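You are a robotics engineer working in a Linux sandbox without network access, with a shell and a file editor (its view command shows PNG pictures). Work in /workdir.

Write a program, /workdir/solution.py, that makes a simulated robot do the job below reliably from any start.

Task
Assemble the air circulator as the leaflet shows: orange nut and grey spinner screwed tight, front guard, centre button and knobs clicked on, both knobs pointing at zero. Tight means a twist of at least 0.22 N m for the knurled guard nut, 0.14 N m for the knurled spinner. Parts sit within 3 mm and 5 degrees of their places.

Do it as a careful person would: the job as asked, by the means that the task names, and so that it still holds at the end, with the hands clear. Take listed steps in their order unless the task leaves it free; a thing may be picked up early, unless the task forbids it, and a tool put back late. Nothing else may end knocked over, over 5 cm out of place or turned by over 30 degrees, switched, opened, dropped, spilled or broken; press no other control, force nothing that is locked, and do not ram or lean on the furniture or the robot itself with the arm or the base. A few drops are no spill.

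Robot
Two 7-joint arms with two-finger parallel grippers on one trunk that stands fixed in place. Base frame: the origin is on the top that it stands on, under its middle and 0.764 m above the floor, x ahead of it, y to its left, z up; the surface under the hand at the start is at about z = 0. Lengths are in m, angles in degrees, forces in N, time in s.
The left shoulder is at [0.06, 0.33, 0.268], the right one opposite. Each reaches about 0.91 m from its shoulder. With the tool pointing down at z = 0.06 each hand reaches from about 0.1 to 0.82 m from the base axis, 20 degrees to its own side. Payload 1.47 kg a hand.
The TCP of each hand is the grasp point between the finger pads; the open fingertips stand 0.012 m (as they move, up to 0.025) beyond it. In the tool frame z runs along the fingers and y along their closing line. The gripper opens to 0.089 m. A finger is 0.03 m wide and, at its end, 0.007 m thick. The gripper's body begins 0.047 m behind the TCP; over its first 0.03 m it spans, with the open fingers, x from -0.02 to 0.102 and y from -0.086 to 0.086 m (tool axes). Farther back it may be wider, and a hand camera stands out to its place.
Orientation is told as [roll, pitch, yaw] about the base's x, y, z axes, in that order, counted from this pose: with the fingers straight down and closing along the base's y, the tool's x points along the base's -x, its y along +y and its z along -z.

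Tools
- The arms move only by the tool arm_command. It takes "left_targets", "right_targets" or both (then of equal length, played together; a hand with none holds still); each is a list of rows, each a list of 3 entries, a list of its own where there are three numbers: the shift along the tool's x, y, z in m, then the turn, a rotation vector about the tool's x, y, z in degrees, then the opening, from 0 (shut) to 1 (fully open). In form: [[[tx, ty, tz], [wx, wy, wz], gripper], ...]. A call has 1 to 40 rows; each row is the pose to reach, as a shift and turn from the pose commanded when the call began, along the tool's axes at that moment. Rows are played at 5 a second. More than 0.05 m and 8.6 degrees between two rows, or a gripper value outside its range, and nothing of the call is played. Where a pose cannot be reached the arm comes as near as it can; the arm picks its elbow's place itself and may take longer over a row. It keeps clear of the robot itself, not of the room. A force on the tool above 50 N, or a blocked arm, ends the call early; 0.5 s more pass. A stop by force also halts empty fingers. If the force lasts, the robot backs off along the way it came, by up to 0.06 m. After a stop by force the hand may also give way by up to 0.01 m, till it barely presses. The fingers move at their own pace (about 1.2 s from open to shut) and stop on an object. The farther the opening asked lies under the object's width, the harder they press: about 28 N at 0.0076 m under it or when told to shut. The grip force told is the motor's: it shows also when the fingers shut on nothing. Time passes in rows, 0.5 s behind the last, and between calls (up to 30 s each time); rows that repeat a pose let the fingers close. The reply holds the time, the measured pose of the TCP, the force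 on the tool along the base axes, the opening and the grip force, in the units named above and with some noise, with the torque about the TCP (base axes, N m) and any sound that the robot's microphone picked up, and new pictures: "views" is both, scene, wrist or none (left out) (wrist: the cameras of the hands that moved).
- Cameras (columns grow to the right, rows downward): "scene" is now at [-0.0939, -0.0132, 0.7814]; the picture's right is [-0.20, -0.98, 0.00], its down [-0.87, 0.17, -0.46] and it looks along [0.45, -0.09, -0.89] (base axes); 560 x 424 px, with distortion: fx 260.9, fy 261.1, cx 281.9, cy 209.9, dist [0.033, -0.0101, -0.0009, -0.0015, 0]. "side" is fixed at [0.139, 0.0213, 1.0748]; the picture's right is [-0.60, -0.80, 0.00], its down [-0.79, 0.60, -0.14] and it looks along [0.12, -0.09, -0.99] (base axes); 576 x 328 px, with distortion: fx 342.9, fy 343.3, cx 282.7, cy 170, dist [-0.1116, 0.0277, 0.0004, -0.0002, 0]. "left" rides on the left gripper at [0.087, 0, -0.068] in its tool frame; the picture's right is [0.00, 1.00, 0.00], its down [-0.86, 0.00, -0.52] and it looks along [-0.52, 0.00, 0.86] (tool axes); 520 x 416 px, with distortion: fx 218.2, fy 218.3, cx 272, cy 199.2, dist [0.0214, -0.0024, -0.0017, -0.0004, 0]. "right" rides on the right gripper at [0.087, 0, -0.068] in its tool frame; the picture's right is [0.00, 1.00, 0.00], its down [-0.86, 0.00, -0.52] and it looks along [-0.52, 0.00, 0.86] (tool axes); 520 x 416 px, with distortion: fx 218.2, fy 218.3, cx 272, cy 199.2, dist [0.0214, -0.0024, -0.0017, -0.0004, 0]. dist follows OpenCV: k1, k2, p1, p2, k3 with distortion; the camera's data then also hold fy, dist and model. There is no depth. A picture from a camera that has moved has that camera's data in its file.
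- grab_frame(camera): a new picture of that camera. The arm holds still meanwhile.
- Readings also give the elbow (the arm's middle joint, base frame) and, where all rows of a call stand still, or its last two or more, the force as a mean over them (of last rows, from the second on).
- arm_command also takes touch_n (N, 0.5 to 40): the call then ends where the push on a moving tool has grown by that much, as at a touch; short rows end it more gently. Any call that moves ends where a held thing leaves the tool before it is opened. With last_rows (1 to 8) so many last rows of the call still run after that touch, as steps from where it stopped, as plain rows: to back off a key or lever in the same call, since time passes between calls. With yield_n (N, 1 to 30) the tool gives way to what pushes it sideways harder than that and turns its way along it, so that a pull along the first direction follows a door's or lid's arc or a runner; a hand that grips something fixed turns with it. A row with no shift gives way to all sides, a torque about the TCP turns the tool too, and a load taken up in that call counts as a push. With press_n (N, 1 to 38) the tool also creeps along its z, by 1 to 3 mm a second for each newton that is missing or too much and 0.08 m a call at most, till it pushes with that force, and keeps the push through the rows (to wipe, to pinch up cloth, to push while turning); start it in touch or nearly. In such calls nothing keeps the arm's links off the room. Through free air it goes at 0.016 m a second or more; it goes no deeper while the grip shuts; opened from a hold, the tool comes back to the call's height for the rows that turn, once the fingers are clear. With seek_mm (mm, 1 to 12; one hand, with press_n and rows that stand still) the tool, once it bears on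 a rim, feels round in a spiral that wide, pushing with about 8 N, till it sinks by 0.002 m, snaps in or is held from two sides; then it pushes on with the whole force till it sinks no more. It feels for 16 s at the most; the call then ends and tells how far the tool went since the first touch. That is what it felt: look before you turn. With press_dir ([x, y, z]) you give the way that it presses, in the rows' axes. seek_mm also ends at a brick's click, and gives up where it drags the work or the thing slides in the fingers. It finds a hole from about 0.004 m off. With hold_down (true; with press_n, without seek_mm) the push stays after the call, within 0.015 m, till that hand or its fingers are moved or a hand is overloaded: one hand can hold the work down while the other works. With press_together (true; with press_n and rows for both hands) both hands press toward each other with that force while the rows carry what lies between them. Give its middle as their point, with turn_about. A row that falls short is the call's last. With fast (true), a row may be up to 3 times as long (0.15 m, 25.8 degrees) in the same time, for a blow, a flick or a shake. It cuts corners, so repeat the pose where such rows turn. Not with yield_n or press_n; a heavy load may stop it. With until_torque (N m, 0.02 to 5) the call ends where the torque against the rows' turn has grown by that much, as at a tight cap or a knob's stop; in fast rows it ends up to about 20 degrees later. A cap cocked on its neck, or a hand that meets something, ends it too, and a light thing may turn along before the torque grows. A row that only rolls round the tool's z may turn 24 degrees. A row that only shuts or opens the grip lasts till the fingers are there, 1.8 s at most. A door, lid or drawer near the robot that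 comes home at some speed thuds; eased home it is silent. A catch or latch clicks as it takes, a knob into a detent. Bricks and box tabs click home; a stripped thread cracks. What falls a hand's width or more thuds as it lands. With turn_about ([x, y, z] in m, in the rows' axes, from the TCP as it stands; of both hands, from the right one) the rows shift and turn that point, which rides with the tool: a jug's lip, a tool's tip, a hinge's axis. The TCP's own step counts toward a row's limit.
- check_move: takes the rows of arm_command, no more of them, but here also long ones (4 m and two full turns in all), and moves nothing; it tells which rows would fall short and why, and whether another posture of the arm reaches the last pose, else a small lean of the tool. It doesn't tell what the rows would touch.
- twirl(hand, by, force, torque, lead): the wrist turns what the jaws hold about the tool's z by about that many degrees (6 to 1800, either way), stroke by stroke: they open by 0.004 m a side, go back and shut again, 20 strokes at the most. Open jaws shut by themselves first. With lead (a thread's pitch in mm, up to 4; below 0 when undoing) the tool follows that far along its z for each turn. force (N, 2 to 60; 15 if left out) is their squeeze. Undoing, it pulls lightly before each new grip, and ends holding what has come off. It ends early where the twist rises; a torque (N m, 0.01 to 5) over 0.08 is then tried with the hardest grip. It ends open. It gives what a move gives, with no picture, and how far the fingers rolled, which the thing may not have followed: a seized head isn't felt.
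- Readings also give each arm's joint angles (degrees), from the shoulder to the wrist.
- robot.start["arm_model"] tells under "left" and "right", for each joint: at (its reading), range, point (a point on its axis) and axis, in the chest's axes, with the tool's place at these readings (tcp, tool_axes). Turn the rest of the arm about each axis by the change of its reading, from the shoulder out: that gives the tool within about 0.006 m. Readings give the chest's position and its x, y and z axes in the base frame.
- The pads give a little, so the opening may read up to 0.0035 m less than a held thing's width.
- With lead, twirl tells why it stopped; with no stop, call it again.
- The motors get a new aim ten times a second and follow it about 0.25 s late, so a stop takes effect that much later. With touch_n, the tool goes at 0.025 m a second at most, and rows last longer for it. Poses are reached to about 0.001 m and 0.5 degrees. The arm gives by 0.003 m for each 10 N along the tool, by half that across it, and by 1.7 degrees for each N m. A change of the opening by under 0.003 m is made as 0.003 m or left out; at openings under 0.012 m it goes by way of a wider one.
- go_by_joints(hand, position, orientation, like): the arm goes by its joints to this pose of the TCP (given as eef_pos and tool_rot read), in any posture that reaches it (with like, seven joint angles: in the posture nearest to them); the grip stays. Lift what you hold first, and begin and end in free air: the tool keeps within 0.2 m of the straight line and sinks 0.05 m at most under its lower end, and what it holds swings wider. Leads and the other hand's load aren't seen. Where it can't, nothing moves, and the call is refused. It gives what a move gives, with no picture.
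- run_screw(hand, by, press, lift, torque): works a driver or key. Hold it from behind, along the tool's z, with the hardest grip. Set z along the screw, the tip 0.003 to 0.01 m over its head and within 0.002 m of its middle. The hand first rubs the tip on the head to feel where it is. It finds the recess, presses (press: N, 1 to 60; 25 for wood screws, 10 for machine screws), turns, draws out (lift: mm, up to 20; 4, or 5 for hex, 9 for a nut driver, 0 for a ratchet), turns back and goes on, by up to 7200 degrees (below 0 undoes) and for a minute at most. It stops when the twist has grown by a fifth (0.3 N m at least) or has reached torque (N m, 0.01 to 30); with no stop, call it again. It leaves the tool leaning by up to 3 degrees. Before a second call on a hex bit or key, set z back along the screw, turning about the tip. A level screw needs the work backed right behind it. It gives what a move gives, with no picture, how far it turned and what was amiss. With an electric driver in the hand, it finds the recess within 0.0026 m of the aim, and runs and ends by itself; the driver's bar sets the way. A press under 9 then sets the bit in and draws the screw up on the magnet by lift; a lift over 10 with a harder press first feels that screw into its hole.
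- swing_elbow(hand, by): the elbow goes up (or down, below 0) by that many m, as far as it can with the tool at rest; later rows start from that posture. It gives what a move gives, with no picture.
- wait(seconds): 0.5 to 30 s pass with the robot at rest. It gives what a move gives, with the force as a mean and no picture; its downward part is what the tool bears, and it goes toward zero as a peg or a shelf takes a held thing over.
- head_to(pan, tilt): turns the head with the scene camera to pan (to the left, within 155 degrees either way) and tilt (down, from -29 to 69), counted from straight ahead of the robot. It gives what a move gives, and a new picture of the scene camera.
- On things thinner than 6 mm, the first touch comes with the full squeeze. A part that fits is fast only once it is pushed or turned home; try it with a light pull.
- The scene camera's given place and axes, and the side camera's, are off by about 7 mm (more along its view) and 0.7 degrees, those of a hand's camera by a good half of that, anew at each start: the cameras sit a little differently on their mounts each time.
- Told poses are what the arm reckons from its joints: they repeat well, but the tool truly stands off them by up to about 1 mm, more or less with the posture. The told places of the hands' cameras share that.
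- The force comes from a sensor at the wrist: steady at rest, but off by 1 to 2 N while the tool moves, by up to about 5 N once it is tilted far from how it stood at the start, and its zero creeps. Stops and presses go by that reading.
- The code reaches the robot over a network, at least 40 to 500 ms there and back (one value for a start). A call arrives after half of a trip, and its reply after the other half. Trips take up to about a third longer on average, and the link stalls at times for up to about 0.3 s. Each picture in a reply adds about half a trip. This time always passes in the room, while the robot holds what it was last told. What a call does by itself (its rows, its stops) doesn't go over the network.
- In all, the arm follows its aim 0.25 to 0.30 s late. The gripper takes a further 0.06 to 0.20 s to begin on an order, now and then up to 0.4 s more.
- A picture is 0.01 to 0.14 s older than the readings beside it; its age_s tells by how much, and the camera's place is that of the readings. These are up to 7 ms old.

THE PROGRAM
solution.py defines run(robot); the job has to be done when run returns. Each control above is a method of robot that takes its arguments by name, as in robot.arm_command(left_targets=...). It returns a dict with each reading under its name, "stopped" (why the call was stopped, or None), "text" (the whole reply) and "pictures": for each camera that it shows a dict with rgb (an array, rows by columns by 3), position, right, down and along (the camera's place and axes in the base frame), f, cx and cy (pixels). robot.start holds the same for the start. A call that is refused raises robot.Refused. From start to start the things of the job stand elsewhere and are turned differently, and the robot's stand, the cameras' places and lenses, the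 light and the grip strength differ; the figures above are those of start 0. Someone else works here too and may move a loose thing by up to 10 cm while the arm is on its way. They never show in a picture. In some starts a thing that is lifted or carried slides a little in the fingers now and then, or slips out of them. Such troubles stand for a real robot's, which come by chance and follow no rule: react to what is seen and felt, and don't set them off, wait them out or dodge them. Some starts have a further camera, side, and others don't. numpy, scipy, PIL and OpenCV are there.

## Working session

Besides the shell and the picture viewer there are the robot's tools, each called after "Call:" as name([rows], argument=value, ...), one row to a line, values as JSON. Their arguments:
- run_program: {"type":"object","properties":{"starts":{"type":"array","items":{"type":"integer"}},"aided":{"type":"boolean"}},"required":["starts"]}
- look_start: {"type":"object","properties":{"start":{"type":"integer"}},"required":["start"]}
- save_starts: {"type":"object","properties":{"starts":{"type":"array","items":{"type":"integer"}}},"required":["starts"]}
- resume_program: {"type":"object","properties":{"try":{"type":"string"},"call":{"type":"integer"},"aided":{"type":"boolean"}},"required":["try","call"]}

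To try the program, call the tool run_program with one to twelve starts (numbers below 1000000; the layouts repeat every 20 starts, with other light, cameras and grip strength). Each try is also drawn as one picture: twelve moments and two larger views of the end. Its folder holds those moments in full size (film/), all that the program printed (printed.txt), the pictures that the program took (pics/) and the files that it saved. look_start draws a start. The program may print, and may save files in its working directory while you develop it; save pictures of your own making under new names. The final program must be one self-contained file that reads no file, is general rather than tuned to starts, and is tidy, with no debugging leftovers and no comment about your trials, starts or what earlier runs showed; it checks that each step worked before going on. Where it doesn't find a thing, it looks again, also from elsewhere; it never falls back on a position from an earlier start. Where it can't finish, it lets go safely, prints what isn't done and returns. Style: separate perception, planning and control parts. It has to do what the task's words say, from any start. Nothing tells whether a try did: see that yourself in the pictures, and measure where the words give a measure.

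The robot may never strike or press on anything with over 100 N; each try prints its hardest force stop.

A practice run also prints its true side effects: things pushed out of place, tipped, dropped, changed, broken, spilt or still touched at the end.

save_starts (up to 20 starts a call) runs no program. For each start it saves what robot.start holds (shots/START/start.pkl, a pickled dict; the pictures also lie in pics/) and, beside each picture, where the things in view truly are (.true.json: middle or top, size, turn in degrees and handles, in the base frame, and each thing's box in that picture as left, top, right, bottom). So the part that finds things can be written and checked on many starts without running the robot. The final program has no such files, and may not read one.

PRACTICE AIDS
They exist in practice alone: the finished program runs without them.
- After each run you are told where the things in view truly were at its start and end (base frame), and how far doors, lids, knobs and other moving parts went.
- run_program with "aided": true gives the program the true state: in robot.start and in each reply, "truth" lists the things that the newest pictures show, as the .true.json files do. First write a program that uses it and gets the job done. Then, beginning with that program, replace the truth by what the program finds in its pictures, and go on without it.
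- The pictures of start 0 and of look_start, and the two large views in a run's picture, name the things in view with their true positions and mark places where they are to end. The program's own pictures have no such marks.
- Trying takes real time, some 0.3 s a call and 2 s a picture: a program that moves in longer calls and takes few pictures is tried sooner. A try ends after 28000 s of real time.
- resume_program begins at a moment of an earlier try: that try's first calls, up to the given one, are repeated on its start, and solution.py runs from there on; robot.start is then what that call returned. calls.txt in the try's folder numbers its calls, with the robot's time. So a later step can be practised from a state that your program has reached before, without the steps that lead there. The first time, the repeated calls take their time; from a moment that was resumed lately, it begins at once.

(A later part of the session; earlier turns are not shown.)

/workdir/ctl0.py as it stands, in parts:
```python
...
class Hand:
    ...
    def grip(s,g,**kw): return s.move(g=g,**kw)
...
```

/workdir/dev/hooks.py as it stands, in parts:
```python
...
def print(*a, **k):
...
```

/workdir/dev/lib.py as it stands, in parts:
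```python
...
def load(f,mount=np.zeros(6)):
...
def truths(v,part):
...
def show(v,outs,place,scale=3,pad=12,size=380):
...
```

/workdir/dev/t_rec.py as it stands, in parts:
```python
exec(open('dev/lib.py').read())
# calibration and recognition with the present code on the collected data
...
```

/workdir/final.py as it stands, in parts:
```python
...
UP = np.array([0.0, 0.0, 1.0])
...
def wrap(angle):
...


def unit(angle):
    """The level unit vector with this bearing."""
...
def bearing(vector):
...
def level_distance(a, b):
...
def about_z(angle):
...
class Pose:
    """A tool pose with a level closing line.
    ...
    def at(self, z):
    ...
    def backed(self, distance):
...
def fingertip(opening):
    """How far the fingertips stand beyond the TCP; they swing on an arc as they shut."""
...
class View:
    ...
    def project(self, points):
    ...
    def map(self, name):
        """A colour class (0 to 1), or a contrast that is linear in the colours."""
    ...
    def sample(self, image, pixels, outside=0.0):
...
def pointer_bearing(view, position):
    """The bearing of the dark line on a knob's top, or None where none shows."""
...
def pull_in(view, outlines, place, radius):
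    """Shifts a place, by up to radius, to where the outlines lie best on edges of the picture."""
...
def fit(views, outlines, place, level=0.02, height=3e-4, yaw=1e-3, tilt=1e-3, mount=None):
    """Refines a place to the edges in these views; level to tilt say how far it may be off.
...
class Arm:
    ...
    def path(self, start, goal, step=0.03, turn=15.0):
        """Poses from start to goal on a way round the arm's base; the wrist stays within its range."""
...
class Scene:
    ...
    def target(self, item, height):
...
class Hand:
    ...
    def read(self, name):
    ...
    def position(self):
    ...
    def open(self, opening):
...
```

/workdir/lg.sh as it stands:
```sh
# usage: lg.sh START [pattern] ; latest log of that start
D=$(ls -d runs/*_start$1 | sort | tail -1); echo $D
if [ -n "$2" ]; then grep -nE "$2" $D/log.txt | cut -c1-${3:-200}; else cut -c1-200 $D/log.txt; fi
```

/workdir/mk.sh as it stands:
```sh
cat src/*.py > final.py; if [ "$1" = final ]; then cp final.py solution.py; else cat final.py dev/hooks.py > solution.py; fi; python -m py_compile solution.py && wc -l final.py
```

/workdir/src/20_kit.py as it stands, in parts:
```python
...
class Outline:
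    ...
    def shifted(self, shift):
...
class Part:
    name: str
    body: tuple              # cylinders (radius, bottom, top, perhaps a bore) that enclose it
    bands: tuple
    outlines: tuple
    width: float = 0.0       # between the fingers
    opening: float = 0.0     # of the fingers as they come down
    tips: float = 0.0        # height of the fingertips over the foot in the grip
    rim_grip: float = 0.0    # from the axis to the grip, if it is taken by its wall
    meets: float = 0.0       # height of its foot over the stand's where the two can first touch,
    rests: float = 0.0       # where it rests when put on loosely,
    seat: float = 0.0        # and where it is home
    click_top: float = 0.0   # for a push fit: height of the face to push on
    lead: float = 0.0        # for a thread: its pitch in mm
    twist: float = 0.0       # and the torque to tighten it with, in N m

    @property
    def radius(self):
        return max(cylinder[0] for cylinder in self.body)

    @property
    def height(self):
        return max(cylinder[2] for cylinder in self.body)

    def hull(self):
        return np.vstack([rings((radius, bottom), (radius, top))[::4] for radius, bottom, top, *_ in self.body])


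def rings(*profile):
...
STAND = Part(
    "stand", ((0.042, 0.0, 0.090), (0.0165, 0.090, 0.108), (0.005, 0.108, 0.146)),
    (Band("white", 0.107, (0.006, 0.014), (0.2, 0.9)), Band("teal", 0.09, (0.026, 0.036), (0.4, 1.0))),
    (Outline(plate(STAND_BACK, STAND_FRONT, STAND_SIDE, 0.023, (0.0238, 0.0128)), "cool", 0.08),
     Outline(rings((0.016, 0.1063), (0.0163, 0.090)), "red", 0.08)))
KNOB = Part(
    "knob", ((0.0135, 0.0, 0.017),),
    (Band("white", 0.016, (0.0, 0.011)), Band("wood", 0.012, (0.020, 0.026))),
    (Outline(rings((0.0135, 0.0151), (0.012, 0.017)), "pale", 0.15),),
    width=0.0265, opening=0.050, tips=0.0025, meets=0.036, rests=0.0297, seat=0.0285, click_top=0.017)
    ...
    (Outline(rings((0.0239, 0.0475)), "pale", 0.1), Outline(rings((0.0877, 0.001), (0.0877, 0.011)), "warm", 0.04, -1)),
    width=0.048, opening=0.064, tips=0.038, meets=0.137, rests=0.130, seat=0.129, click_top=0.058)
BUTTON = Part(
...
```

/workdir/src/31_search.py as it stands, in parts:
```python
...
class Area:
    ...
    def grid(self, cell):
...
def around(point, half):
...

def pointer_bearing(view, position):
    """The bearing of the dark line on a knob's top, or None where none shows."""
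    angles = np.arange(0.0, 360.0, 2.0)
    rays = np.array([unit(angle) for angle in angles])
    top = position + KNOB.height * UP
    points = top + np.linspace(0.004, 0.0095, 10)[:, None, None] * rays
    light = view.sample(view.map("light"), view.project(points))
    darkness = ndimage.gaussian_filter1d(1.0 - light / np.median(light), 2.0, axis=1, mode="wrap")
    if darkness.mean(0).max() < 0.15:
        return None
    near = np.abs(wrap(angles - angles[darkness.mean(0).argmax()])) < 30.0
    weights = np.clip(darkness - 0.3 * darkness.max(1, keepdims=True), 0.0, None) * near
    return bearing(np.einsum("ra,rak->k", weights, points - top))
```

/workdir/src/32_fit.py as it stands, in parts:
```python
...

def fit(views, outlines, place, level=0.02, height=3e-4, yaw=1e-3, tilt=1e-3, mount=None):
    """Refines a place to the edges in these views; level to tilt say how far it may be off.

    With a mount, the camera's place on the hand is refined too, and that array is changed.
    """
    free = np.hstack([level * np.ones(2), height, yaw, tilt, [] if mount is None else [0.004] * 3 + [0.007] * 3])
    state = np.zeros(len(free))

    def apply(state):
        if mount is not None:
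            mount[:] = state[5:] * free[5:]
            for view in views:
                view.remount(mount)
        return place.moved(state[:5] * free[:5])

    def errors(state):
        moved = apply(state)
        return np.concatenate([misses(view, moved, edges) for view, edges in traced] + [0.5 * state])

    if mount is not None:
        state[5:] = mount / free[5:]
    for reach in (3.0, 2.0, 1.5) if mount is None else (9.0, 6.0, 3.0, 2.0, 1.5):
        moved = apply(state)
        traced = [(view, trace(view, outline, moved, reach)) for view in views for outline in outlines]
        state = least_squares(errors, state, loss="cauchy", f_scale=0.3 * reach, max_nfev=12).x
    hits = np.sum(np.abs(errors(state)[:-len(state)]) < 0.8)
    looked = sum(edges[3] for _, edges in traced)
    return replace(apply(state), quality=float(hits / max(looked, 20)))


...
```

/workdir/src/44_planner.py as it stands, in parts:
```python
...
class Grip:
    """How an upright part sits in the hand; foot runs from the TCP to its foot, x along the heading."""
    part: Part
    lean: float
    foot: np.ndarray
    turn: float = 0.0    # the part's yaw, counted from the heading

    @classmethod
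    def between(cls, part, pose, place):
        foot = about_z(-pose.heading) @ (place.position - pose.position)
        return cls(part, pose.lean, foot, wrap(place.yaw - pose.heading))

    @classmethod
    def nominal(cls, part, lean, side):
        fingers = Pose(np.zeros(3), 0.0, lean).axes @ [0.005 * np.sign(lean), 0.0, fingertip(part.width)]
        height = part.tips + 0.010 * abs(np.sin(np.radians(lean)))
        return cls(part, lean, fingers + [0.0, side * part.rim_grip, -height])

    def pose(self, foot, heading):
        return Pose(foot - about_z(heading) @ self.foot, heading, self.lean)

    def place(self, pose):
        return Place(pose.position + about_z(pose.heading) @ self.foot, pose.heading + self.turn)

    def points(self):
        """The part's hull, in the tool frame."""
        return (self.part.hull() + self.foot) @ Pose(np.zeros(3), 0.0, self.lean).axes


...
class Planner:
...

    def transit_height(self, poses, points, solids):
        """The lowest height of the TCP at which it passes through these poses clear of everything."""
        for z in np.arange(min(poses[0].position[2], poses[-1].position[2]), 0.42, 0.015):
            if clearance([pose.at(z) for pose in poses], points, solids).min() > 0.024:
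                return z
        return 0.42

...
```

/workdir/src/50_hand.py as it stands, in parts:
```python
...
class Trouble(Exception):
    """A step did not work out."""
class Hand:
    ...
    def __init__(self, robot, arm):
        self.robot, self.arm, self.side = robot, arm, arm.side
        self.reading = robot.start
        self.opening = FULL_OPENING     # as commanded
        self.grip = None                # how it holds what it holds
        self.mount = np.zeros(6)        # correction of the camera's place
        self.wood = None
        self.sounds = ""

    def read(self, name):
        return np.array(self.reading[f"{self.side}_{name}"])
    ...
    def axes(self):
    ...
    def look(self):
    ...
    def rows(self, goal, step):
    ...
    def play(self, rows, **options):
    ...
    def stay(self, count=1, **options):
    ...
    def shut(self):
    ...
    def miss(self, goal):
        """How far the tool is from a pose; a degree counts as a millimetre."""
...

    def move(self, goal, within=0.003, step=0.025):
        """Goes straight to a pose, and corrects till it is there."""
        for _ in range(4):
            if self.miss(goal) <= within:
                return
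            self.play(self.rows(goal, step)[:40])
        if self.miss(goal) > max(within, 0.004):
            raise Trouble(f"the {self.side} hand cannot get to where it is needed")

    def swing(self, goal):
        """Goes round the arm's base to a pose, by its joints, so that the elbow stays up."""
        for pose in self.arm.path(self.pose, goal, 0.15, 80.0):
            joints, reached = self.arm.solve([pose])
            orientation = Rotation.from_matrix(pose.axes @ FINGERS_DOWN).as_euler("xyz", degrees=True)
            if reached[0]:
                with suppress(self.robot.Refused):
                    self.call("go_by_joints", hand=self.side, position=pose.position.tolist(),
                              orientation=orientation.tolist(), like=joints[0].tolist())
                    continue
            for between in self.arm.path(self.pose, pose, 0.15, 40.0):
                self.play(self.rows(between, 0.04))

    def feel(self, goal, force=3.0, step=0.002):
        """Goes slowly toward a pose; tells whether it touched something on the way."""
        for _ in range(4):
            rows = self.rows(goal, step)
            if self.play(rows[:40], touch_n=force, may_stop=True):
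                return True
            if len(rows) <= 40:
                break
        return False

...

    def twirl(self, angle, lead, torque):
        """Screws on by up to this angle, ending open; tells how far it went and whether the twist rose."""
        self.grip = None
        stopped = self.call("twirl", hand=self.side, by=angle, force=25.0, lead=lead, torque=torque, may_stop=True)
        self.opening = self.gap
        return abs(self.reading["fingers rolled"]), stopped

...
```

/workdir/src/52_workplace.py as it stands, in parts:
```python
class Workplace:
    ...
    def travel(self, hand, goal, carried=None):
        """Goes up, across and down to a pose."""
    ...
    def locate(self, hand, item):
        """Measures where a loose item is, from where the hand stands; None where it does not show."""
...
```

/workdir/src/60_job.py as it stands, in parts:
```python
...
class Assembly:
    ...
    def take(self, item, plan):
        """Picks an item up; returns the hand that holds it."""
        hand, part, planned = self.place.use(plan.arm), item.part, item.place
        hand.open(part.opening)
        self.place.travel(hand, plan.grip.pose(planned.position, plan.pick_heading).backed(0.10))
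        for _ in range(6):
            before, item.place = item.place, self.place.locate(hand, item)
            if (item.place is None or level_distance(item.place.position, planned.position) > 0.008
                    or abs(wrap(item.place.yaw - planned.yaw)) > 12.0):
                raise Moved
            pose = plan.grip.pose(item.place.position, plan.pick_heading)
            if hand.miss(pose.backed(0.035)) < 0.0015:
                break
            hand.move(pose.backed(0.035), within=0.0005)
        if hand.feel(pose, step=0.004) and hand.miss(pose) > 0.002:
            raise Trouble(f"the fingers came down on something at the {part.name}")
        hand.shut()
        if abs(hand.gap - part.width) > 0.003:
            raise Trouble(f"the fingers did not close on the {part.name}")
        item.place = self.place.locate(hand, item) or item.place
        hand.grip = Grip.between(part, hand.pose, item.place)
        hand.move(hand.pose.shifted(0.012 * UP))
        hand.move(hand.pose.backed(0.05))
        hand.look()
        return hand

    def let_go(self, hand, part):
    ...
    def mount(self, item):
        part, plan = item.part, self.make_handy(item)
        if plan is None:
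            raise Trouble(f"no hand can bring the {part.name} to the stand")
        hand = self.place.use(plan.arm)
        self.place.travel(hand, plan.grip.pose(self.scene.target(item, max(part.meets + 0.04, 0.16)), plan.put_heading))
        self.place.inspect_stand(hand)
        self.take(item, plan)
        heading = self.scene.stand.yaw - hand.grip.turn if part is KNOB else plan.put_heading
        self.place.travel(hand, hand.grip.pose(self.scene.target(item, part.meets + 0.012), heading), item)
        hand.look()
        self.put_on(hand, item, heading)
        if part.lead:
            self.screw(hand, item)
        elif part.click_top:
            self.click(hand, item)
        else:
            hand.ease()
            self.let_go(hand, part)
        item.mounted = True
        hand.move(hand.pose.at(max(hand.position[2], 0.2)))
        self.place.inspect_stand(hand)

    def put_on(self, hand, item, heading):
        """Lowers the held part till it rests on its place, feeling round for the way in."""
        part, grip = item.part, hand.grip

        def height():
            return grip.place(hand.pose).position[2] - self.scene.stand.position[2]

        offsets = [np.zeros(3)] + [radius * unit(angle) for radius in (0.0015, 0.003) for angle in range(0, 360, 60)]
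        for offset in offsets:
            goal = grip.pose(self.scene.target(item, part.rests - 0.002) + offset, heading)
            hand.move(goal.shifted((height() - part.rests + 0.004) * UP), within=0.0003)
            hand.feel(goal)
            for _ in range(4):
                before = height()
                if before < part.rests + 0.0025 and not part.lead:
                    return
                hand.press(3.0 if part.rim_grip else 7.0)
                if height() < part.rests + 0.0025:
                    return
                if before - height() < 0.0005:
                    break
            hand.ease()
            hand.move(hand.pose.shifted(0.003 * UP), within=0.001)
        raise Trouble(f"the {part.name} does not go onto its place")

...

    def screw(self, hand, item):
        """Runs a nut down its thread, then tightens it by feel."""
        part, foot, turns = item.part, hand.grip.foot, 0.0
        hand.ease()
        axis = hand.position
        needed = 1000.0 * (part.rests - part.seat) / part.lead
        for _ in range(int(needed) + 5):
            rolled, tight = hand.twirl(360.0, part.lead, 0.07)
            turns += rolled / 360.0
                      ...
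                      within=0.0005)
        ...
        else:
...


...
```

```bash
cd /workdir && sh lg.sh 21 | sed -n '76,146p' | grep -v '^       ' | cut -c1-150; cat > dev/v.py <<'EOF'
exec(open('dev/lib.py').read())
# usage: v.py rundir pattern... : tiles of the saved looks
d=sys.argv[1]; ims=[]
for pat in sys.argv[2:]:
    for f in sorted(glob.glob(f'{d}/{pat}*.pkl')):
        im=np.ascontiguousarray(pickle.load(open(f,'rb'))['rgb'][:,:,::-1]); cv2.putText(im,os.path.basename(f)[:-4],(3,14),0,0.5,(0,255,255),1); ims.append(im)
tile(ims,min(3,len(ims)),'v/a.png')
EOF
python dev/v.py runs/029_start21 021 022 024 028 030 032
```

```text
 105.1 r knob:take.park.travel go_by_  [ 0.4205 -0.2776  0.3471] h-16.2 l-0.0 F[-0.2  0.3 -0.2] Mz0.01 g0.0887 q3 0
 106.4 r knob:take.park.travel go_by_  [ 0.4123 -0.4173  0.3655] h-32.1 l-0.1 F[-0.3  0.3 -0.1] Mz0.01 g0.0887 q3 -0
 108.5 r knob:take.park.travel go_by_  [ 0.354  -0.5418  0.3841] h-48.3 l0.1 F[-0.5  0.1  0.1] Mz0.0 g0.0887 q3 -1
 109.8 r knob:take.park.travel go_by_  [ 0.2515 -0.6354  0.4018] h-64.2 l-0.1 F[-0.9 -0.1 -0.1] Mz-0.01 g0.0887 q3 -1
 111.2 r knob:take.park.travel go_by_  [ 0.1227 -0.6842  0.4203] h-79.9 l0.0 F[ 0.1  0.3 -0.2] Mz0.0 g0.0887 q3 -2
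 113.5 l knob:mount.take arm_co1  [0.1226 0.6843 0.42  ] h80.2 l0.1 F[ 0.2 -0.2  0.4] Mz0.0 g0.05 q3 -2
 115.6 l knob:mount.take.travel go_by_  [0.2163 0.6117 0.3903] h60.2 l3.2 F[ 0.2 -0.5  0.1] Mz-0.01 g0.05 q3 -0
 116.9 l knob:mount.take.travel go_by_  [0.2722 0.5193 0.3611] h39.9 l6.7 F[ 0.  -0.2  0.3] Mz0.0 g0.05 q3 -1
 119.0 l knob:mount.take.travel go_by_  [0.2885 0.4243 0.3315] h20.0 l9.7 F[ 0.1 -0.1  0.2] Mz0.0 g0.05 q3 -1
 120.3 l knob:mount.take.travel go_by_  [0.2687 0.342  0.3014] h-0.3 l12.9 F[ 0.3 -0.2  0.3] Mz-0.02 g0.05 q3 -0
 122.4 l knob:mount.take.travel arm_co7  [0.2697 0.3415 0.1366] h0.3 l13.3 F[ 0.1 -0.4  0.3] Mz-0.02 g0.05 q3 -0
 124.0 l knob:mount.take arm_co3  [0.2522 0.339  0.0729] h0.3 l12.9 F[-0.2 -0.5  0.3] Mz-0.02 g0.05 q3 -0
 124.9 l knob:mount.take arm_co1  [0.2523 0.3399 0.0731] h-0.2 l12.8 F[-0.1 -0.3  0.1] Mz-0.01 g0.05 q3 -0
 127.8 l knob:mount.take.feel arm_co9  [0.2442 0.3401 0.0391] h-0.2 l12.9 F[ 0.3 -0.2  0.5] Mz-0.01 g0.05 q3 -0
 129.3 l knob:mount.take arm_co1  [0.2444 0.34   0.0393] h-0.2 l12.9 F[ 0.1 -0.1  0.6] Mz-0.01 g0.0268 q3 0
 130.5 l knob:mount.take arm_co1  [0.244  0.3399 0.0519] h-0.3 l12.8 F[ 0.3 -0.4  0.1] Mz-0.03 g0.0268 q3 -0
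 131.8 l knob:mount.take arm_co3  [0.2551 0.3401 0.1003] h-0.2 l13.2 F[ 0.2 -0.3  0.2] Mz-0.02 g0.0268 q3 0
 133.1 l knob:mount.put_down.travel arm_co1  [0.2556 0.3402 0.1139] h-0.3 l13.2 F[ 0.5 -0.5  0.3] Mz-0.03 g0.0268 q3 -0
 134.4 l knob:mount.put_down.travel go_by_  [0.3444 0.2821 0.1143] h-30.1 l12.9 F[ 0.3 -0.3  0. ] Mz-0.01 g0.0268 q3 0
 135.8 l knob:mount.put_down.travel go_by_  [0.4129 0.1863 0.1145] h-60.1 l13.1 F[ 0.2 -0.3  0. ] Mz0.0 g0.0268 q3 7
 137.2 l knob:mount.put_down.travel arm_co3  [0.4124 0.1865 0.0546] h-59.9 l12.7 F[ 0.5 -0.2  0.2] Mz0.01 g0.0268 q3 6
 139.9 l knob:mount.put_down.feel arm_co10  [0.4129 0.1867 0.0394] h-59.9 l12.7 F[-0.1 -0.2  0.5] Mz0.0 g0.0268 q3 6 stopped in row 10 (left hand): th
 141.2 l knob:mount.put_down.let_go arm_co1  [0.4129 0.1867 0.0393] h-59.9 l12.7 F[ 0.3 -0.2 -0.1] Mz0.0 g0.0428 q3 6
 142.7 l knob:mount.put_down.let_go arm_co3  [0.4126 0.1865 0.0797] h-59.9 l12.7 F[ 0.4 -0.1 -0.1] Mz0.0 g0.0428 q3 7
 144.1 l knob:mount.travel arm_co2  [0.4127 0.1858 0.1545] h-59.9 l13.0 F[ 0.3 -0.3 -0.2] Mz-0.01 g0.0428 q3 8
 145.8 l knob:mount.travel go_by_  [0.3313 0.1179 0.1758] h-24.0 l6.4 F[ 0.3 -0.3  0.4] Mz-0.01 g0.0428 q3 1
 147.8 l knob:mount.travel go_by_  [0.2414 0.0815 0.1965] h11.4 l-0.2 F[ 0.3 -0.1  0.1] Mz0.0 g0.0428 q3 -1
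 149.2 l knob:mount.take arm_co1  [0.2417 0.0815 0.1967] h11.4 l-0.1 F[ 0.1 -0.1  0.1] Mz0.0 g0.05 q3 -1
 151.2 l knob:mount.take.travel go_by_  [0.3314 0.1195 0.1813] h-19.3 l-0.1 F[ 0.2 -0.4  0. ] Mz0.0 g0.05 q3 1
 153.9 l knob:mount.take.travel go_by_  [0.4112 0.1875 0.1661] h-49.8 l-0.2 F[ 0.2 -0.2  0.2] Mz0.0 g0.05 q3 1
 155.0 l knob:mount.take.travel arm_co2  [0.4115 0.1876 0.1364] h-50.3 l0.2 F[ 0.2 -0.2  0.2] Mz0.0 g0.05 q3 1
 156.6 l knob:mount.take arm_co3  [0.4136 0.1872 0.0711] h-49.8 l0.2 F[ 0.  -0.1  0.1] Mz0.0 g0.05 q3 1
 159.4 l knob:mount.take.feel arm_co9  [0.4129 0.187  0.0367] h-49.8 l-0.1 F[0.4 0.  0. ] Mz0.0 g0.05 q3 1
 160.9 l knob:mount.take arm_co1  [0.4129 0.187  0.0368] h-50.0 l-0.2 F[0.4 0.  0.1] Mz0.0 g0.0264 q3 1
 162.2 l knob:mount.take arm_co1  [0.4126 0.1875 0.0483] h-50.0 l-0.2 F[ 0.3 -0.1  0.3] Mz0.0 g0.0264 q3 1
 163.4 l knob:mount.take arm_co2  [0.4125 0.1876 0.0986] h-50.0 l-0.2 F[ 0.2 -0.4 -0.1] Mz0.0 g0.0264 q3 1
 164.9 l knob:mount.travel arm_co2  [0.4115 0.1875 0.1596] h-50.0 l-0.1 F[0.4 0.  0. ] Mz-0.01 g0.0264 q3 1
 166.7 l knob:mount.travel go_by_  [0.3308 0.1187 0.1599] h-20.0 l-0.1 F[ 0.3 -0.4  0. ] Mz0.0 g0.0264 q3 0
 168.6 l knob:mount.travel go_by_  [0.2414 0.0808 0.1606] h10.2 l-0.3 F[ 0.1 -0.5  0.4] Mz-0.01 g0.0264 q3 -2
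 170.1 l knob:mount.travel arm_co4  [0.2421 0.0811 0.0841] h10.2 l-0.2 F[-0.1 -0.1  0.1] Mz0.0 g0.0264 q3 -1
 171.3 l knob:mount.put_on arm_co1  [0.2421 0.0812 0.0861] h10.2 l-0.3 F[ 0.3 -0.3 -0.1] Mz0.0 g0.0264 q3 -1
 174.4 l knob:mount.put_on.feel arm_co11  [0.2417 0.0815 0.0663] h10.2 l-0.2 F[ 0.3 -0.7  0.5] Mz0.0 g0.0264 q3 -1 stopped in row 11 (left hand): the 
 176.7 l knob:mount.click.press arm_co8 12.0 [0.2421 0.0814 0.0661] h10.2 l-0.1 F[-0.2 -0.4 12.2] Mz0.0 g0.0264 q3 -1
 179.0 l knob:click.ease.press arm_co8 1.0 [0.2417 0.082  0.0664] h10.2 l-0.1 F[ 2.6 -1.   0.4] Mz0.01 g0.0264 q3 -1
 180.3 l knob:mount.click.let_go arm_co1  [0.2413 0.0824 0.0658] h10.2 l-0.1 F[ 0.2 -0.3  0. ] Mz0.0 g0.0428 q3 -1
 181.6 l knob:mount.click.let_go arm_co3  [0.2412 0.0823 0.1061] h10.2 l-0.1 F[ 0.  -0.4  0. ] Mz0.0 g0.0428 q3 -0
 183.2 l knob:mount.click arm_co1  [0.2413 0.0821 0.1061] h10.2 l-0.1 F[ 0.2 -0.4  0. ] Mz-0.01 g0.0 q3 -0
 184.1 l knob:mount.click arm_co1  [0.2419 0.0826 0.0875] h10.2 l-0.2 F[ 0.2 -0.4 -0.2] Mz0.0 g0.0 q3 0
 185.1 l knob:mount.click arm_co1  [0.2414 0.0818 0.0876] h10.2 l0.2 F[ 0.3 -0.1  0. ] Mz0.0 g0.0 q3 0
 187.1 l knob:mount.click.feel arm_co7  [0.2413 0.0814 0.0797] h10.2 l-0.2 F[ 0.3 -0.3  0.1] Mz0.0 g0.0 q3 0 stopped in row 7 (left hand): the force o
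 189.4 l knob:mount.click.press arm_co8 18.0 [0.2417 0.0817 0.0788] h10.2 l-0.3 F[ 0.   0.7 18.1] Mz-0.01 g0.0 q3 0 heard: snap
 191.8 l knob:click.ease.press arm_co8 1.0 [0.2397 0.0845 0.0787] h10.2 l-0.0 F[ 0.3 -0.2  0.6] Mz0.0 g0.0 q3 0
 192.9 l knob:mount.click arm_co2  [0.2395 0.0845 0.1083] h10.2 l0.1 F[ 0.2 -0.4  0. ] Mz0.0 g0.0 q3 0
```

View /workdir/v/a.png

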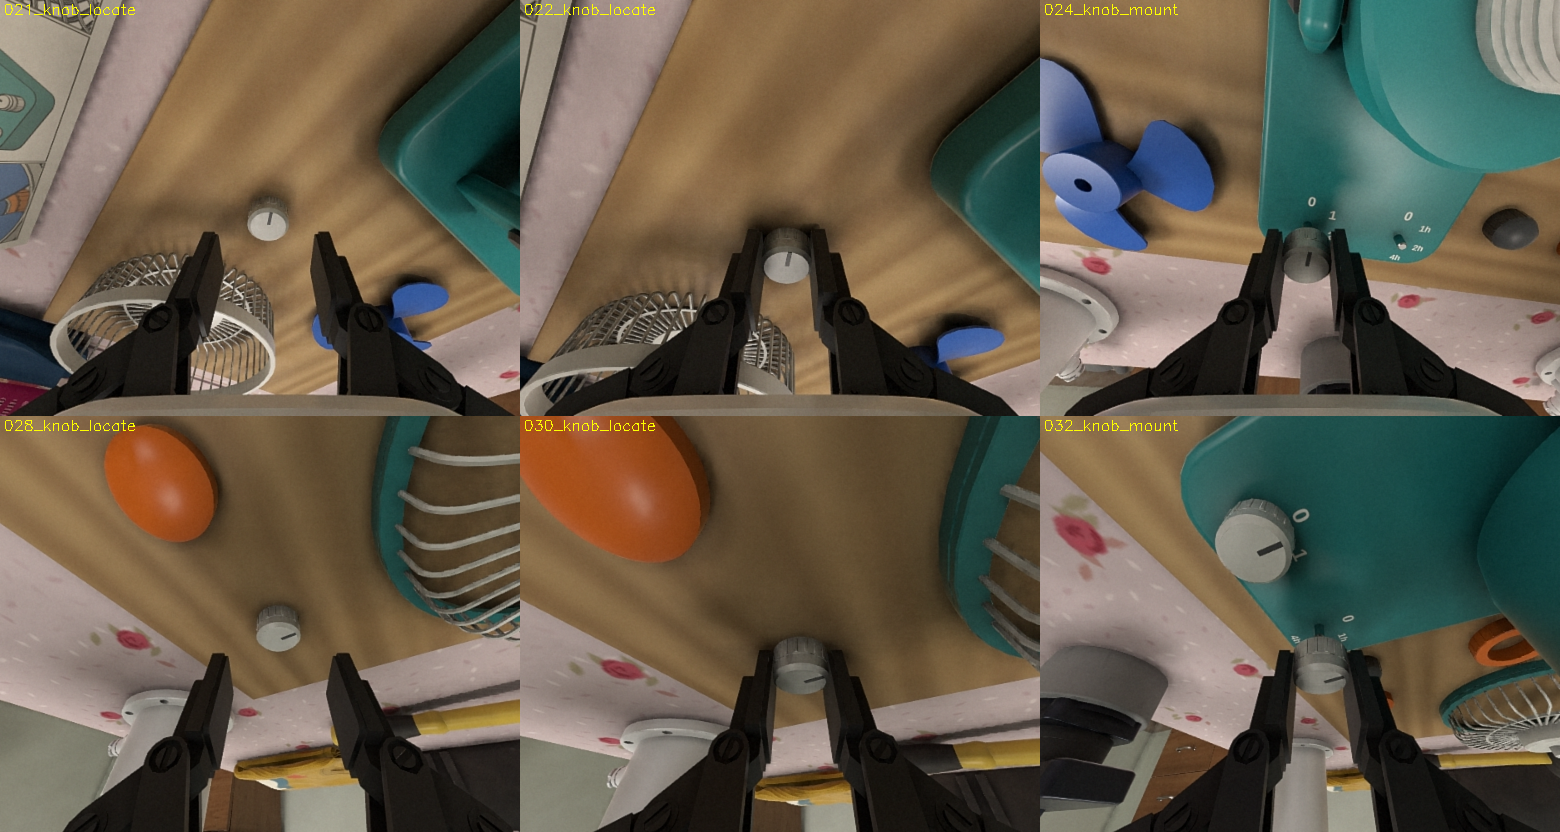

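```bash
cd /workdir && cat > dev/t_cal.py <<'EOF'
exec(open('dev/lib.py').read())
d=sys.argv[1]
F=sorted(glob.glob(d+'/*.pkl'))
for side in ('left','right'):
    fs=[f for f in F if pickle.load(open(f,'rb'))['hand']==side]
    m=pickle.load(open(fs[-1],'rb'))['mount']; print(side,m[:3]*1e3,np.degrees(m[3:]))
    for f in fs:
        v=load(f,m); n=os.path.basename(f)
        if 'calibrate' in n or 'inspect' in n:
            T=truths(v,STAND)[0]
            out=''
            for outs in (STAND.outlines,STAND.outlines[:1],STAND.outlines[1:]):
                p=fit([v],outs,pull_in(v,outs,T,0.004),yaw=3,height=0.02); out+=f' {(p.position-T.position)*1e3} q{p.quality:.2f}'
            print(n,out)
        elif 'knob_locate' in n:
            T=truths(v,KNOB)[0]; H=about_z(-bearing(v.d['axes'][:,0]))
            p0=pull_in(v,KNOB.outlines,T,0.006)
            p=fit([v],KNOB.outlines,p0,height=0.02); q=fit([v],KNOB.outlines,p0,height=1e-5)
            ray=T.position+0.016*UP-v.origin
            print(n,'free',H@(p.position-T.position)*1e3,round(p.quality,2),'fixed',H@(q.position-T.position)*1e3,round(q.quality,2),'ray %.0f %.3f'%(np.degrees(np.arctan2(np.hypot(*ray[:2]),-ray[2])),np.linalg.norm(ray)),pointer_bearing(v,p.position)-T.yaw)
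EOF
OMP_NUM_THREADS=1 python dev/t_cal.py runs/029_start21
```

```text
left [4.84 0.71 1.34] [ 0.45 -0.48  0.24]
001_-_calibrate.pkl  [ 1.14  0.25 -0.14] q0.84 [ 1.07  0.23 -0.42] q0.98 [ 0.51 -0.35  8.38] q0.91
002_-_calibrate.pkl  [ 1.5   0.08 -0.24] q0.77 [ 1.46 -0.07 -0.34] q0.83 [ 2.73  0.38 -1.78] q0.70
003_-_calibrate.pkl  [ 1.18  0.62 -0.14] q0.75 [1.28 0.58 0.14] q0.73 [ 1.61  1.65 -2.42] q0.76
004_-_calibrate.pkl  [ 1.46  0.22 -0.58] q0.73 [ 1.34  0.23 -0.2 ] q0.82 [1.89 0.09 0.4 ] q0.71
005_-_calibrate.pkl  [ 1.56  0.22 -0.01] q0.82 [ 1.36  0.2  -0.09] q0.85 [ 2.16 -0.18 -1.03] q0.73
006_-_calibrate.pkl  [ 1.66  0.86 -1.12] q0.92 [ 1.62  0.47 -0.93] q0.90 [ 1.32 -1.64 11.34] q0.76
015_knob_locate.pkl free [-0.51 -0.09 -0.76] 1.0 fixed [ 0.08 -0.12 -0.  ] 1.0 ray 38 0.201 -1.4339717683290119
016_knob_locate.pkl free [-1.41 -0.42 -1.27] 0.81 fixed [ 0.03 -0.6  -0.  ] 0.79 ray 49 0.143 -2.12659804620212
017_knob_locate.pkl free [-1.81 -1.13 -0.91] 0.33 fixed [-0.12 -1.81 -0.  ] 0.33 ray 59 0.117 -4.2447677796667005
019_knob_inspect_stand.pkl  [ 0.39 -0.52 -0.94] q0.75 [ 0.42 -0.46 -0.95] q0.88 [ 0.41 -0.48 -0.81] q0.62
020_knob_locate.pkl free [-0.2   0.28 -0.62] 1.0 fixed [ 0.09  0.26 -0.  ] 1.0 ray 26 0.197 -0.17920382804889812
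021_knob_locate.pkl free [-0.73  0.06 -0.58] 0.83 fixed [-0.28 -0.02 -0.  ] 0.77 ray 38 0.142 -0.9626508209458109
022_knob_locate.pkl free [-2.09  0.56 -1.57] 0.64 fixed [-0.17  0.62 -0.  ] 0.57 ray 47 0.117 -1.1155488360206505
025_knob_inspect_stand.pkl  [ 0.41 -0.24 -0.85] q0.77 [ 0.04 -0.2  -1.28] q0.87 [ 0.47 -0.1  -0.31] q0.67
right [-3.59 -1.25 10.35] [ 0.13 -0.13  0.09]
008_-_calibrate.pkl  [-0.28  0.33 -1.36] q0.74 [ 0.46  0.24 -0.61] q0.94 [-1.05  1.28  5.15] q0.69
009_-_calibrate.pkl  [ 0.14 -0.13  0.43] q0.82 [ 0.13 -0.07  0.66] q0.89 [ 0.45  0.72 -1.86] q0.74
010_-_calibrate.pkl  [ 0.31 -0.05 -0.76] q0.77 [ 0.23 -0.23  0.36] q0.81 [ 0.25 -0.04 -1.22] q0.78
011_-_calibrate.pkl  [0.3  0.02 0.17] q0.75 [0.27 0.02 0.13] q0.79 [ 0.42 -0.13 -0.11] q0.67
012_-_calibrate.pkl  [ 0.46 -0.04  0.12] q0.76 [ 0.46 -0.02  0.16] q0.80 [ 0.96 -0.02 -0.63] q0.68
013_-_calibrate.pkl  [ 0.25  0.39 -0.24] q0.86 [ 0.2   0.41 -0.46] q0.97 [0.28 0.85 7.29] q0.98
026_knob_inspect_stand.pkl  [-0.59 -0.17  0.11] q0.66 [-0.71  0.02  0.31] q0.69 [-0.06 -0.71 -0.96] q0.66
027_knob_locate.pkl free [-1.35  0.11 -1.08] 1.0 fixed [-0.51  0.12 -0.  ] 1.0 ray 38 0.190 -2.29794172818295
028_knob_locate.pkl free [-2.32  0.16 -1.31] 1.0 fixed [-0.93  0.22 -0.  ] 1.0 ray 49 0.133 -3.808031197168068
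029_knob_locate.pkl free [-2.5   0.09 -1.43] 1.0 fixed [-0.98  0.2  -0.  ] 1.0 ray 49 0.131 -3.706060062041506
030_knob_locate.pkl free [-3.31  0.01 -1.53] 0.87 fixed [-0.95  0.36 -0.  ] 0.76 ray 61 0.105 -6.8954196265405825
```

```bash
cd /workdir && python - <<'EOF'
p='/workdir/src/31_search.py'; s=open(p).read()
a=s.index('def pointer_bearing')
s=s[:a]+'''def pointer_bearing(view, position):
    """The bearing of the dark line on a knob's top, or None where none shows."""
    top = position + KNOB.height * UP
    face = around(top, 0.012).grid(0.0002)
    light = view.sample(view.map("light"), view.project(face))
    radius = np.linalg.norm(face - top, axis=2)
    darkness = (1.0 - light / np.median(light[radius < 0.009])) * (radius < 0.0112)
    inner = darkness * (radius < 0.008)
    if inner.max() < 0.2:
        return None
    blobs, _ = ndimage.label(darkness > 0.45 * inner.max())
    line = blobs == blobs.flat[inner.argmax()]
    points, weights = (face[line] - top)[:, :2], darkness[line] - 0.4 * inner.max()
    outward = bearing(np.average(points, 0, weights))
    along = bearing(np.linalg.eigh(np.cov(points.T, aweights=weights))[1][:, 1])
    return outward, outward + wrap(2 * (along - outward)) / 2
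'''
open(p,'w').write(s)
EOF
cat > dev/t_ptr.py <<'EOF'
exec(open('dev/lib.py').read())
ims=[]
def one(v,n):
    T=truths(v,KNOB)[0]
    if T.position[2]>0.012: return
    p0=pull_in(v,KNOB.outlines,T,0.006); q=fit([v],KNOB.outlines,p0,height=1e-5); p=fit([v],KNOB.outlines,p0,height=0.02)
    ray=T.position+0.016*UP-v.origin
    b=pointer_bearing(v,q.position)
    print(n,'ray %.0f %.3f'%(np.degrees(np.arctan2(np.hypot(*ray[:2]),-ray[2])),np.linalg.norm(ray)),'rel %.0f'%wrap(T.yaw-bearing(-ray)),'dz %.1f'%((p.position[2]-T.position[2])*1e3),b and wrap(np.array(b)-T.yaw))
    if np.linalg.norm(ray)<0.145: ims.append(show(v,KNOB.outlines,q,scale=6,pad=10,size=300))
for s in (23,26,31,38,28,36,42,50):
  for side in ('left','right'):
    vs=[load(f'data/{s}/stand_{side}_{k}.pkl') for k in range(6)]
    T=truths(vs[0],STAND)[0]; m=np.zeros(6); fit(vs,STAND.outlines,T,yaw=3.,height=1e-5,mount=m)
    for f in glob.glob(f'data/{s}/knob*_{side}_hover.pkl'): one(load(f,m),f)
for f in sorted(glob.glob('runs/029*/*knob_locate.pkl')):
    one(load(f,pickle.load(open(f,'rb'))['mount']),f)
tile(ims[:10],5,'v/a.png')
EOF
OMP_NUM_THREADS=1 python dev/t_ptr.py
```

```text
data/23/knob0_left_hover.pkl ray 40 0.157 rel 1 dz -0.6 [-0.55 -0.4 ]
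data/23/knob1_right_hover.pkl ray 39 0.151 rel -22 dz -1.0 [-2.07 -0.33]
data/26/knob0_left_hover.pkl ray 32 0.171 rel -60 dz -1.3 [-3.04 -0.04]
data/26/knob1_right_hover.pkl ray 40 0.150 rel 11 dz -0.9 [ 0.46 -0.5 ]
data/31/knob0_left_hover.pkl ray 32 0.163 rel -38 dz -0.4 [-2.15  0.64]
data/31/knob1_right_hover.pkl ray 41 0.160 rel 37 dz -1.7 [ 1.25 -0.17]
data/38/knob0_left_hover.pkl ray 40 0.155 rel -12 dz -0.7 [-1.2   0.28]
data/38/knob1_right_hover.pkl ray 40 0.159 rel -37 dz -0.3 [-1.86 -0.08]
data/28/knob0_left_hover.pkl ray 30 0.159 rel -97 dz -1.9 [-2.32  0.11]
data/28/knob1_right_hover.pkl ray 39 0.153 rel 12 dz -0.6 [-0.55 -0.71]
data/36/knob0_left_hover.pkl ray 30 0.166 rel -26 dz -0.8 [-0.52  0.62]
data/36/knob1_right_hover.pkl ray 31 0.166 rel 105 dz 0.2 [0.63 0.66]
data/42/knob0_left_hover.pkl ray 40 0.156 rel -11 dz -0.8 [-1.44  0.64]
data/42/knob1_right_hover.pkl ray 39 0.150 rel -35 dz -1.2 [-2.1   0.67]
data/50/knob0_left_hover.pkl ray 30 0.157 rel -39 dz -1.0 [-1.91 -0.66]
data/50/knob1_right_hover.pkl ray 30 0.166 rel 105 dz -0.7 [1.39 0.34]
runs/029_start21/015_knob_locate.pkl ray 38 0.201 rel 1 dz -0.8 [-1.33 -0.54]
runs/029_start21/016_knob_locate.pkl ray 49 0.143 rel 3 dz -1.3 [-0.93 -0.59]
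runs/029_start21/017_knob_locate.pkl ray 59 0.117 rel 3 dz -0.9 [ 5.92 -0.35]
runs/029_start21/020_knob_locate.pkl ray 26 0.197 rel -6 dz -0.6 [-0.06  0.08]
runs/029_start21/021_knob_locate.pkl ray 38 0.142 rel -8 dz -0.6 [-0.29 -0.44]
runs/029_start21/022_knob_locate.pkl ray 47 0.117 rel -8 dz -1.6 [ 46.1  127.33]
runs/029_start21/027_knob_locate.pkl ray 38 0.190 rel -61 dz -1.1 [-2.14  0.16]
runs/029_start21/028_knob_locate.pkl ray 49 0.133 rel -62 dz -1.3 [-2.36  0.66]
runs/029_start21/029_knob_locate.pkl ray 49 0.131 rel -62 dz -1.4 [-2.36  0.14]
runs/029_start21/030_knob_locate.pkl ray 61 0.105 rel -62 dz -1.5 [-4.14 -2.89]
```

View /workdir/v/a.png

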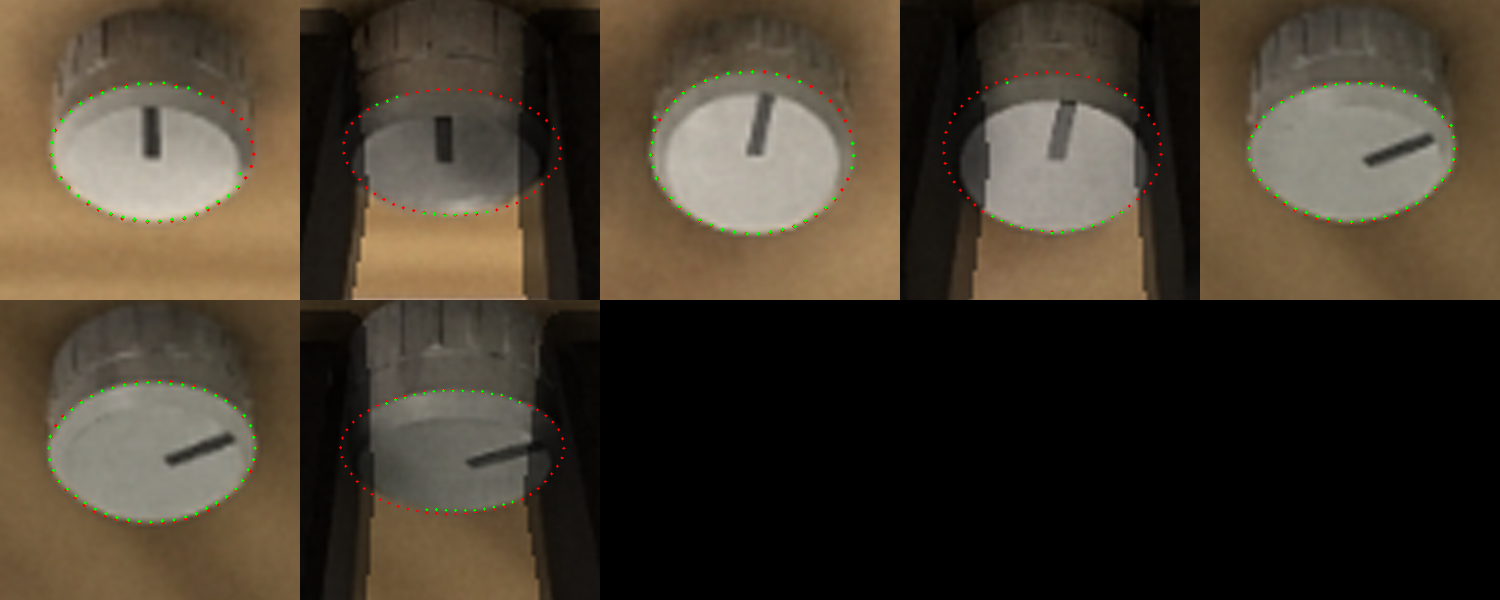

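```bash
cd /workdir && python - <<'EOF'
def sub(p,*pairs):
    s=open(p).read()
    for a,b in pairs:
        assert a in s,(p,a); s=s.replace(a,b)
    open(p,'w').write(s)
def cut(p,start,end,new):
    s=open(p).read(); a=s.index(start); b=s.index(end,a) if end else len(s); open(p,'w').write(s[:a]+new+s[b:])
open('dev/ed.py','w').write('''def sub(p,*pairs):
    p='/workdir/src/'+p if '/' not in p else p
    s=open(p).read()
    for a,b in pairs:
        assert a in s,(p,a); s=s.replace(a,b)
    open(p,'w').write(s)
def cut(p,start,end,new):
    p='/workdir/src/'+p if '/' not in p else p
    s=open(p).read(); a=s.index(start); b=s.index(end,a+1) if end else len(s); open(p,'w').write(s[:a]+new+s[b:])
''')
exec(open('dev/ed.py').read())
sub('31_search.py',("return outward, outward + wrap","return outward + wrap"))
sub('20_kit.py',("rings((0.0135, 0.0151), (0.012, 0.017))","rings((0.0134, 0.0155), (0.0115, 0.017))"))
sub('32_fit.py',("height=3e-4","height=1e-5"))
cut('50_hand.py','    def move(','    def swing','''    def move(self, goal, within=0.003, step=0.025):
        """Goes straight to a pose, and corrects till it is there."""
        for _ in range(3):
            if self.miss(goal) <= within:
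                return
            self.play(self.rows(goal, step)[:40])
        if self.miss(goal) > max(within, 0.004):
            raise Trouble(f"the {self.side} hand cannot get to where it is needed")

''')
cut('50_hand.py','    def feel(','    def twirl','''    def feel(self, goal, way=-UP, step=0.002):
        """Lines up with a pose, then goes slowly this way toward it; tells whether it touched something."""
        shift, turn = self.rows(goal, 1.0)[-1]
        way = self.axes.T @ way
        left = np.linspace(shift @ way, 0.0, int(np.clip(shift @ way / step, 1, 40)) + 1)[1:]
        return self.play([(shift - distance * way, turn) for distance in left], touch_n=3.0, may_stop=True)

    def press(self, force):
        """Pushes straight down, giving way sideways."""
        self.stay(8, press_n=force, yield_n=1.0, press_dir=(-self.axes[2]).tolist(), may_stop=True)
        self.loaded = force > 1.0

    def ease(self):
        """Takes off the load of a push, so that the tool does not spring when it comes free."""
        if self.loaded:
            self.press(1.0)

''')
sub('50_hand.py',('''        self.sounds = ""
''','''        self.sounds = ""
        self.loaded = False
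'''))
sub('44_planner.py',('''    def transit_height''','''    def push(self, arm, item, heading):
        """A pose, near this heading, in which the shut fingertips bear on the middle of an item's top."""
        top, solids = self.scene.target(item, item.part.rests + item.part.click_top), self.scene.solids(item)
        for lean in self.LEANS:
            lowest_edge = np.array([0.013 * np.sign(lean), 0.0, fingertip(0.0)])
            poses = [Pose(top, heading + turn, lean) for turn in self.HEADINGS]
            poses = [pose.shifted(-pose.axes @ lowest_edge) for pose in poses]
            costs = self.costs(arm, poses, 0.0, solids, False) + np.abs(wrap(self.HEADINGS)) / 60.0
            if np.isfinite(costs.min()):
                return poses[costs.argmin()]
        return None

    def transit_height'''))
cut('60_job.py','        for _ in range(6):\n            before, item.place','        hand.move(hand.pose.shifted(0.012','''        for looks in range(1, 7):
            before, item.place = item.place, self.place.locate(hand, item)
            if (item.place is None or level_distance(item.place.position, planned.position) > 0.008
                    or abs(wrap(item.place.yaw - planned.yaw)) > 12.0):
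                raise Moved
            pose = plan.grip.pose(item.place.position, plan.pick_heading)
            if looks > 1 and level_distance(item.place.position, before.position) < 0.0015:
                break
            hand.move(pose.backed(0.035))
        if hand.feel(pose, pose.axes[:, 2], step=0.004) and hand.miss(pose) > 0.002:
            raise Trouble(f"the fingers came down on something at the {part.name}")
        hand.shut()
        if abs(hand.gap - part.width) > 0.003:
            raise Trouble(f"the fingers did not close on the {part.name}")
        hand.grip = plan.grip.taken(hand.pose, item.place)
        hand.look()
''')
cut('44_planner.py','    @classmethod\n    def between','    @classmethod\n    def nominal','')
sub('44_planner.py',('''    def pose(self, foot, heading):''','''    def taken(self, pose, place):
        """The grip that comes about with the hand in this pose; the jaws centre the part between them."""
        along, _, height = about_z(-pose.heading) @ (place.position - pose.position)
        return replace(self, lean=pose.lean, foot=np.array([along, self.foot[1], height]),
                       turn=wrap(place.yaw - pose.heading))

    def pose(self, foot, heading):'''))
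cut('60_job.py','        offsets = [np.zeros(3)]','    def screw','''        offsets = [np.zeros(3)] + [radius * unit(angle) for radius, count in ((0.002, 6), (0.004, 10))
                                   for angle in np.arange(count) * 360.0 / count]
        for offset in offsets:
            goal = grip.pose(self.scene.target(item, part.rests - 0.002) + offset, heading)
            hand.move(goal.at(hand.position[2] - 0.005))
            hand.feel(goal)
            if height() < part.rests + 0.0025 and not part.lead:
                return
            for _ in range(4):
                before = height()
                hand.press(3.0 if part.rim_grip else 7.0)
                if height() < part.rests + 0.0025:
                    return
                if before - height() < 0.0005:
                    break
            hand.ease()
            hand.move(hand.pose.shifted(0.010 * UP))
        raise Trouble(f"the {part.name} does not go onto its place")

    def click(self, hand, item):
        """Pushes a part home: first in the grip, then from above with the shut fingers."""
        part = item.part
        clicked = hand.press_till_click(np.arange(10.0, part.grip_push + 1.0, 7.0))
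        self.let_go(hand, part)
        if clicked:
            return
        push = self.planner.push(hand.arm, item, hand.pose.heading)
        if push is None:
            raise Trouble(f"the fingers cannot get at the {part.name} to push it")
        hand.shut()
        self.place.travel(hand, push.shifted(0.010 * UP))
        hand.feel(push.shifted(-0.005 * UP))
        clicked = hand.press_till_click((17.0, 24.0, 31.0, 38.0), beyond=3)
        hand.move(hand.pose.shifted(0.03 * UP))
        if not clicked:
            raise Trouble(f"the {part.name} did not click")

''')
sub('50_hand.py',('''    def twirl(''','''    def press_till_click(self, forces, beyond=0):
        """Pushes harder and harder, then beyond that by some millimetres; tells whether it clicked."""
        self.sounds = ""
        for force in forces:
            if "snap" not in self.sounds:
                self.press(force)
        for _ in range(beyond):
            if "snap" not in self.sounds and not self.reading["stopped"]:
                self.play([(-0.001 * self.axes[2], np.zeros(3))] * 2, may_stop=True)
        self.ease()
        return "snap" in self.sounds

    def twirl('''))
sub('20_kit.py',('''    lead: float = 0.0 ''','''    grip_push: float = 17.0  # and the hardest push that the grip on it bears
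    lead: float = 0.0 '''),("seat=0.129, click_top=0.058)","seat=0.129, click_top=0.058,\n    grip_push=38.0)"))
sub('60_job.py',("part.meets + 0.012), heading)","part.meets + 0.014), heading)"))
EOF
sh mk.sh
```

```text
1365 final.py
```

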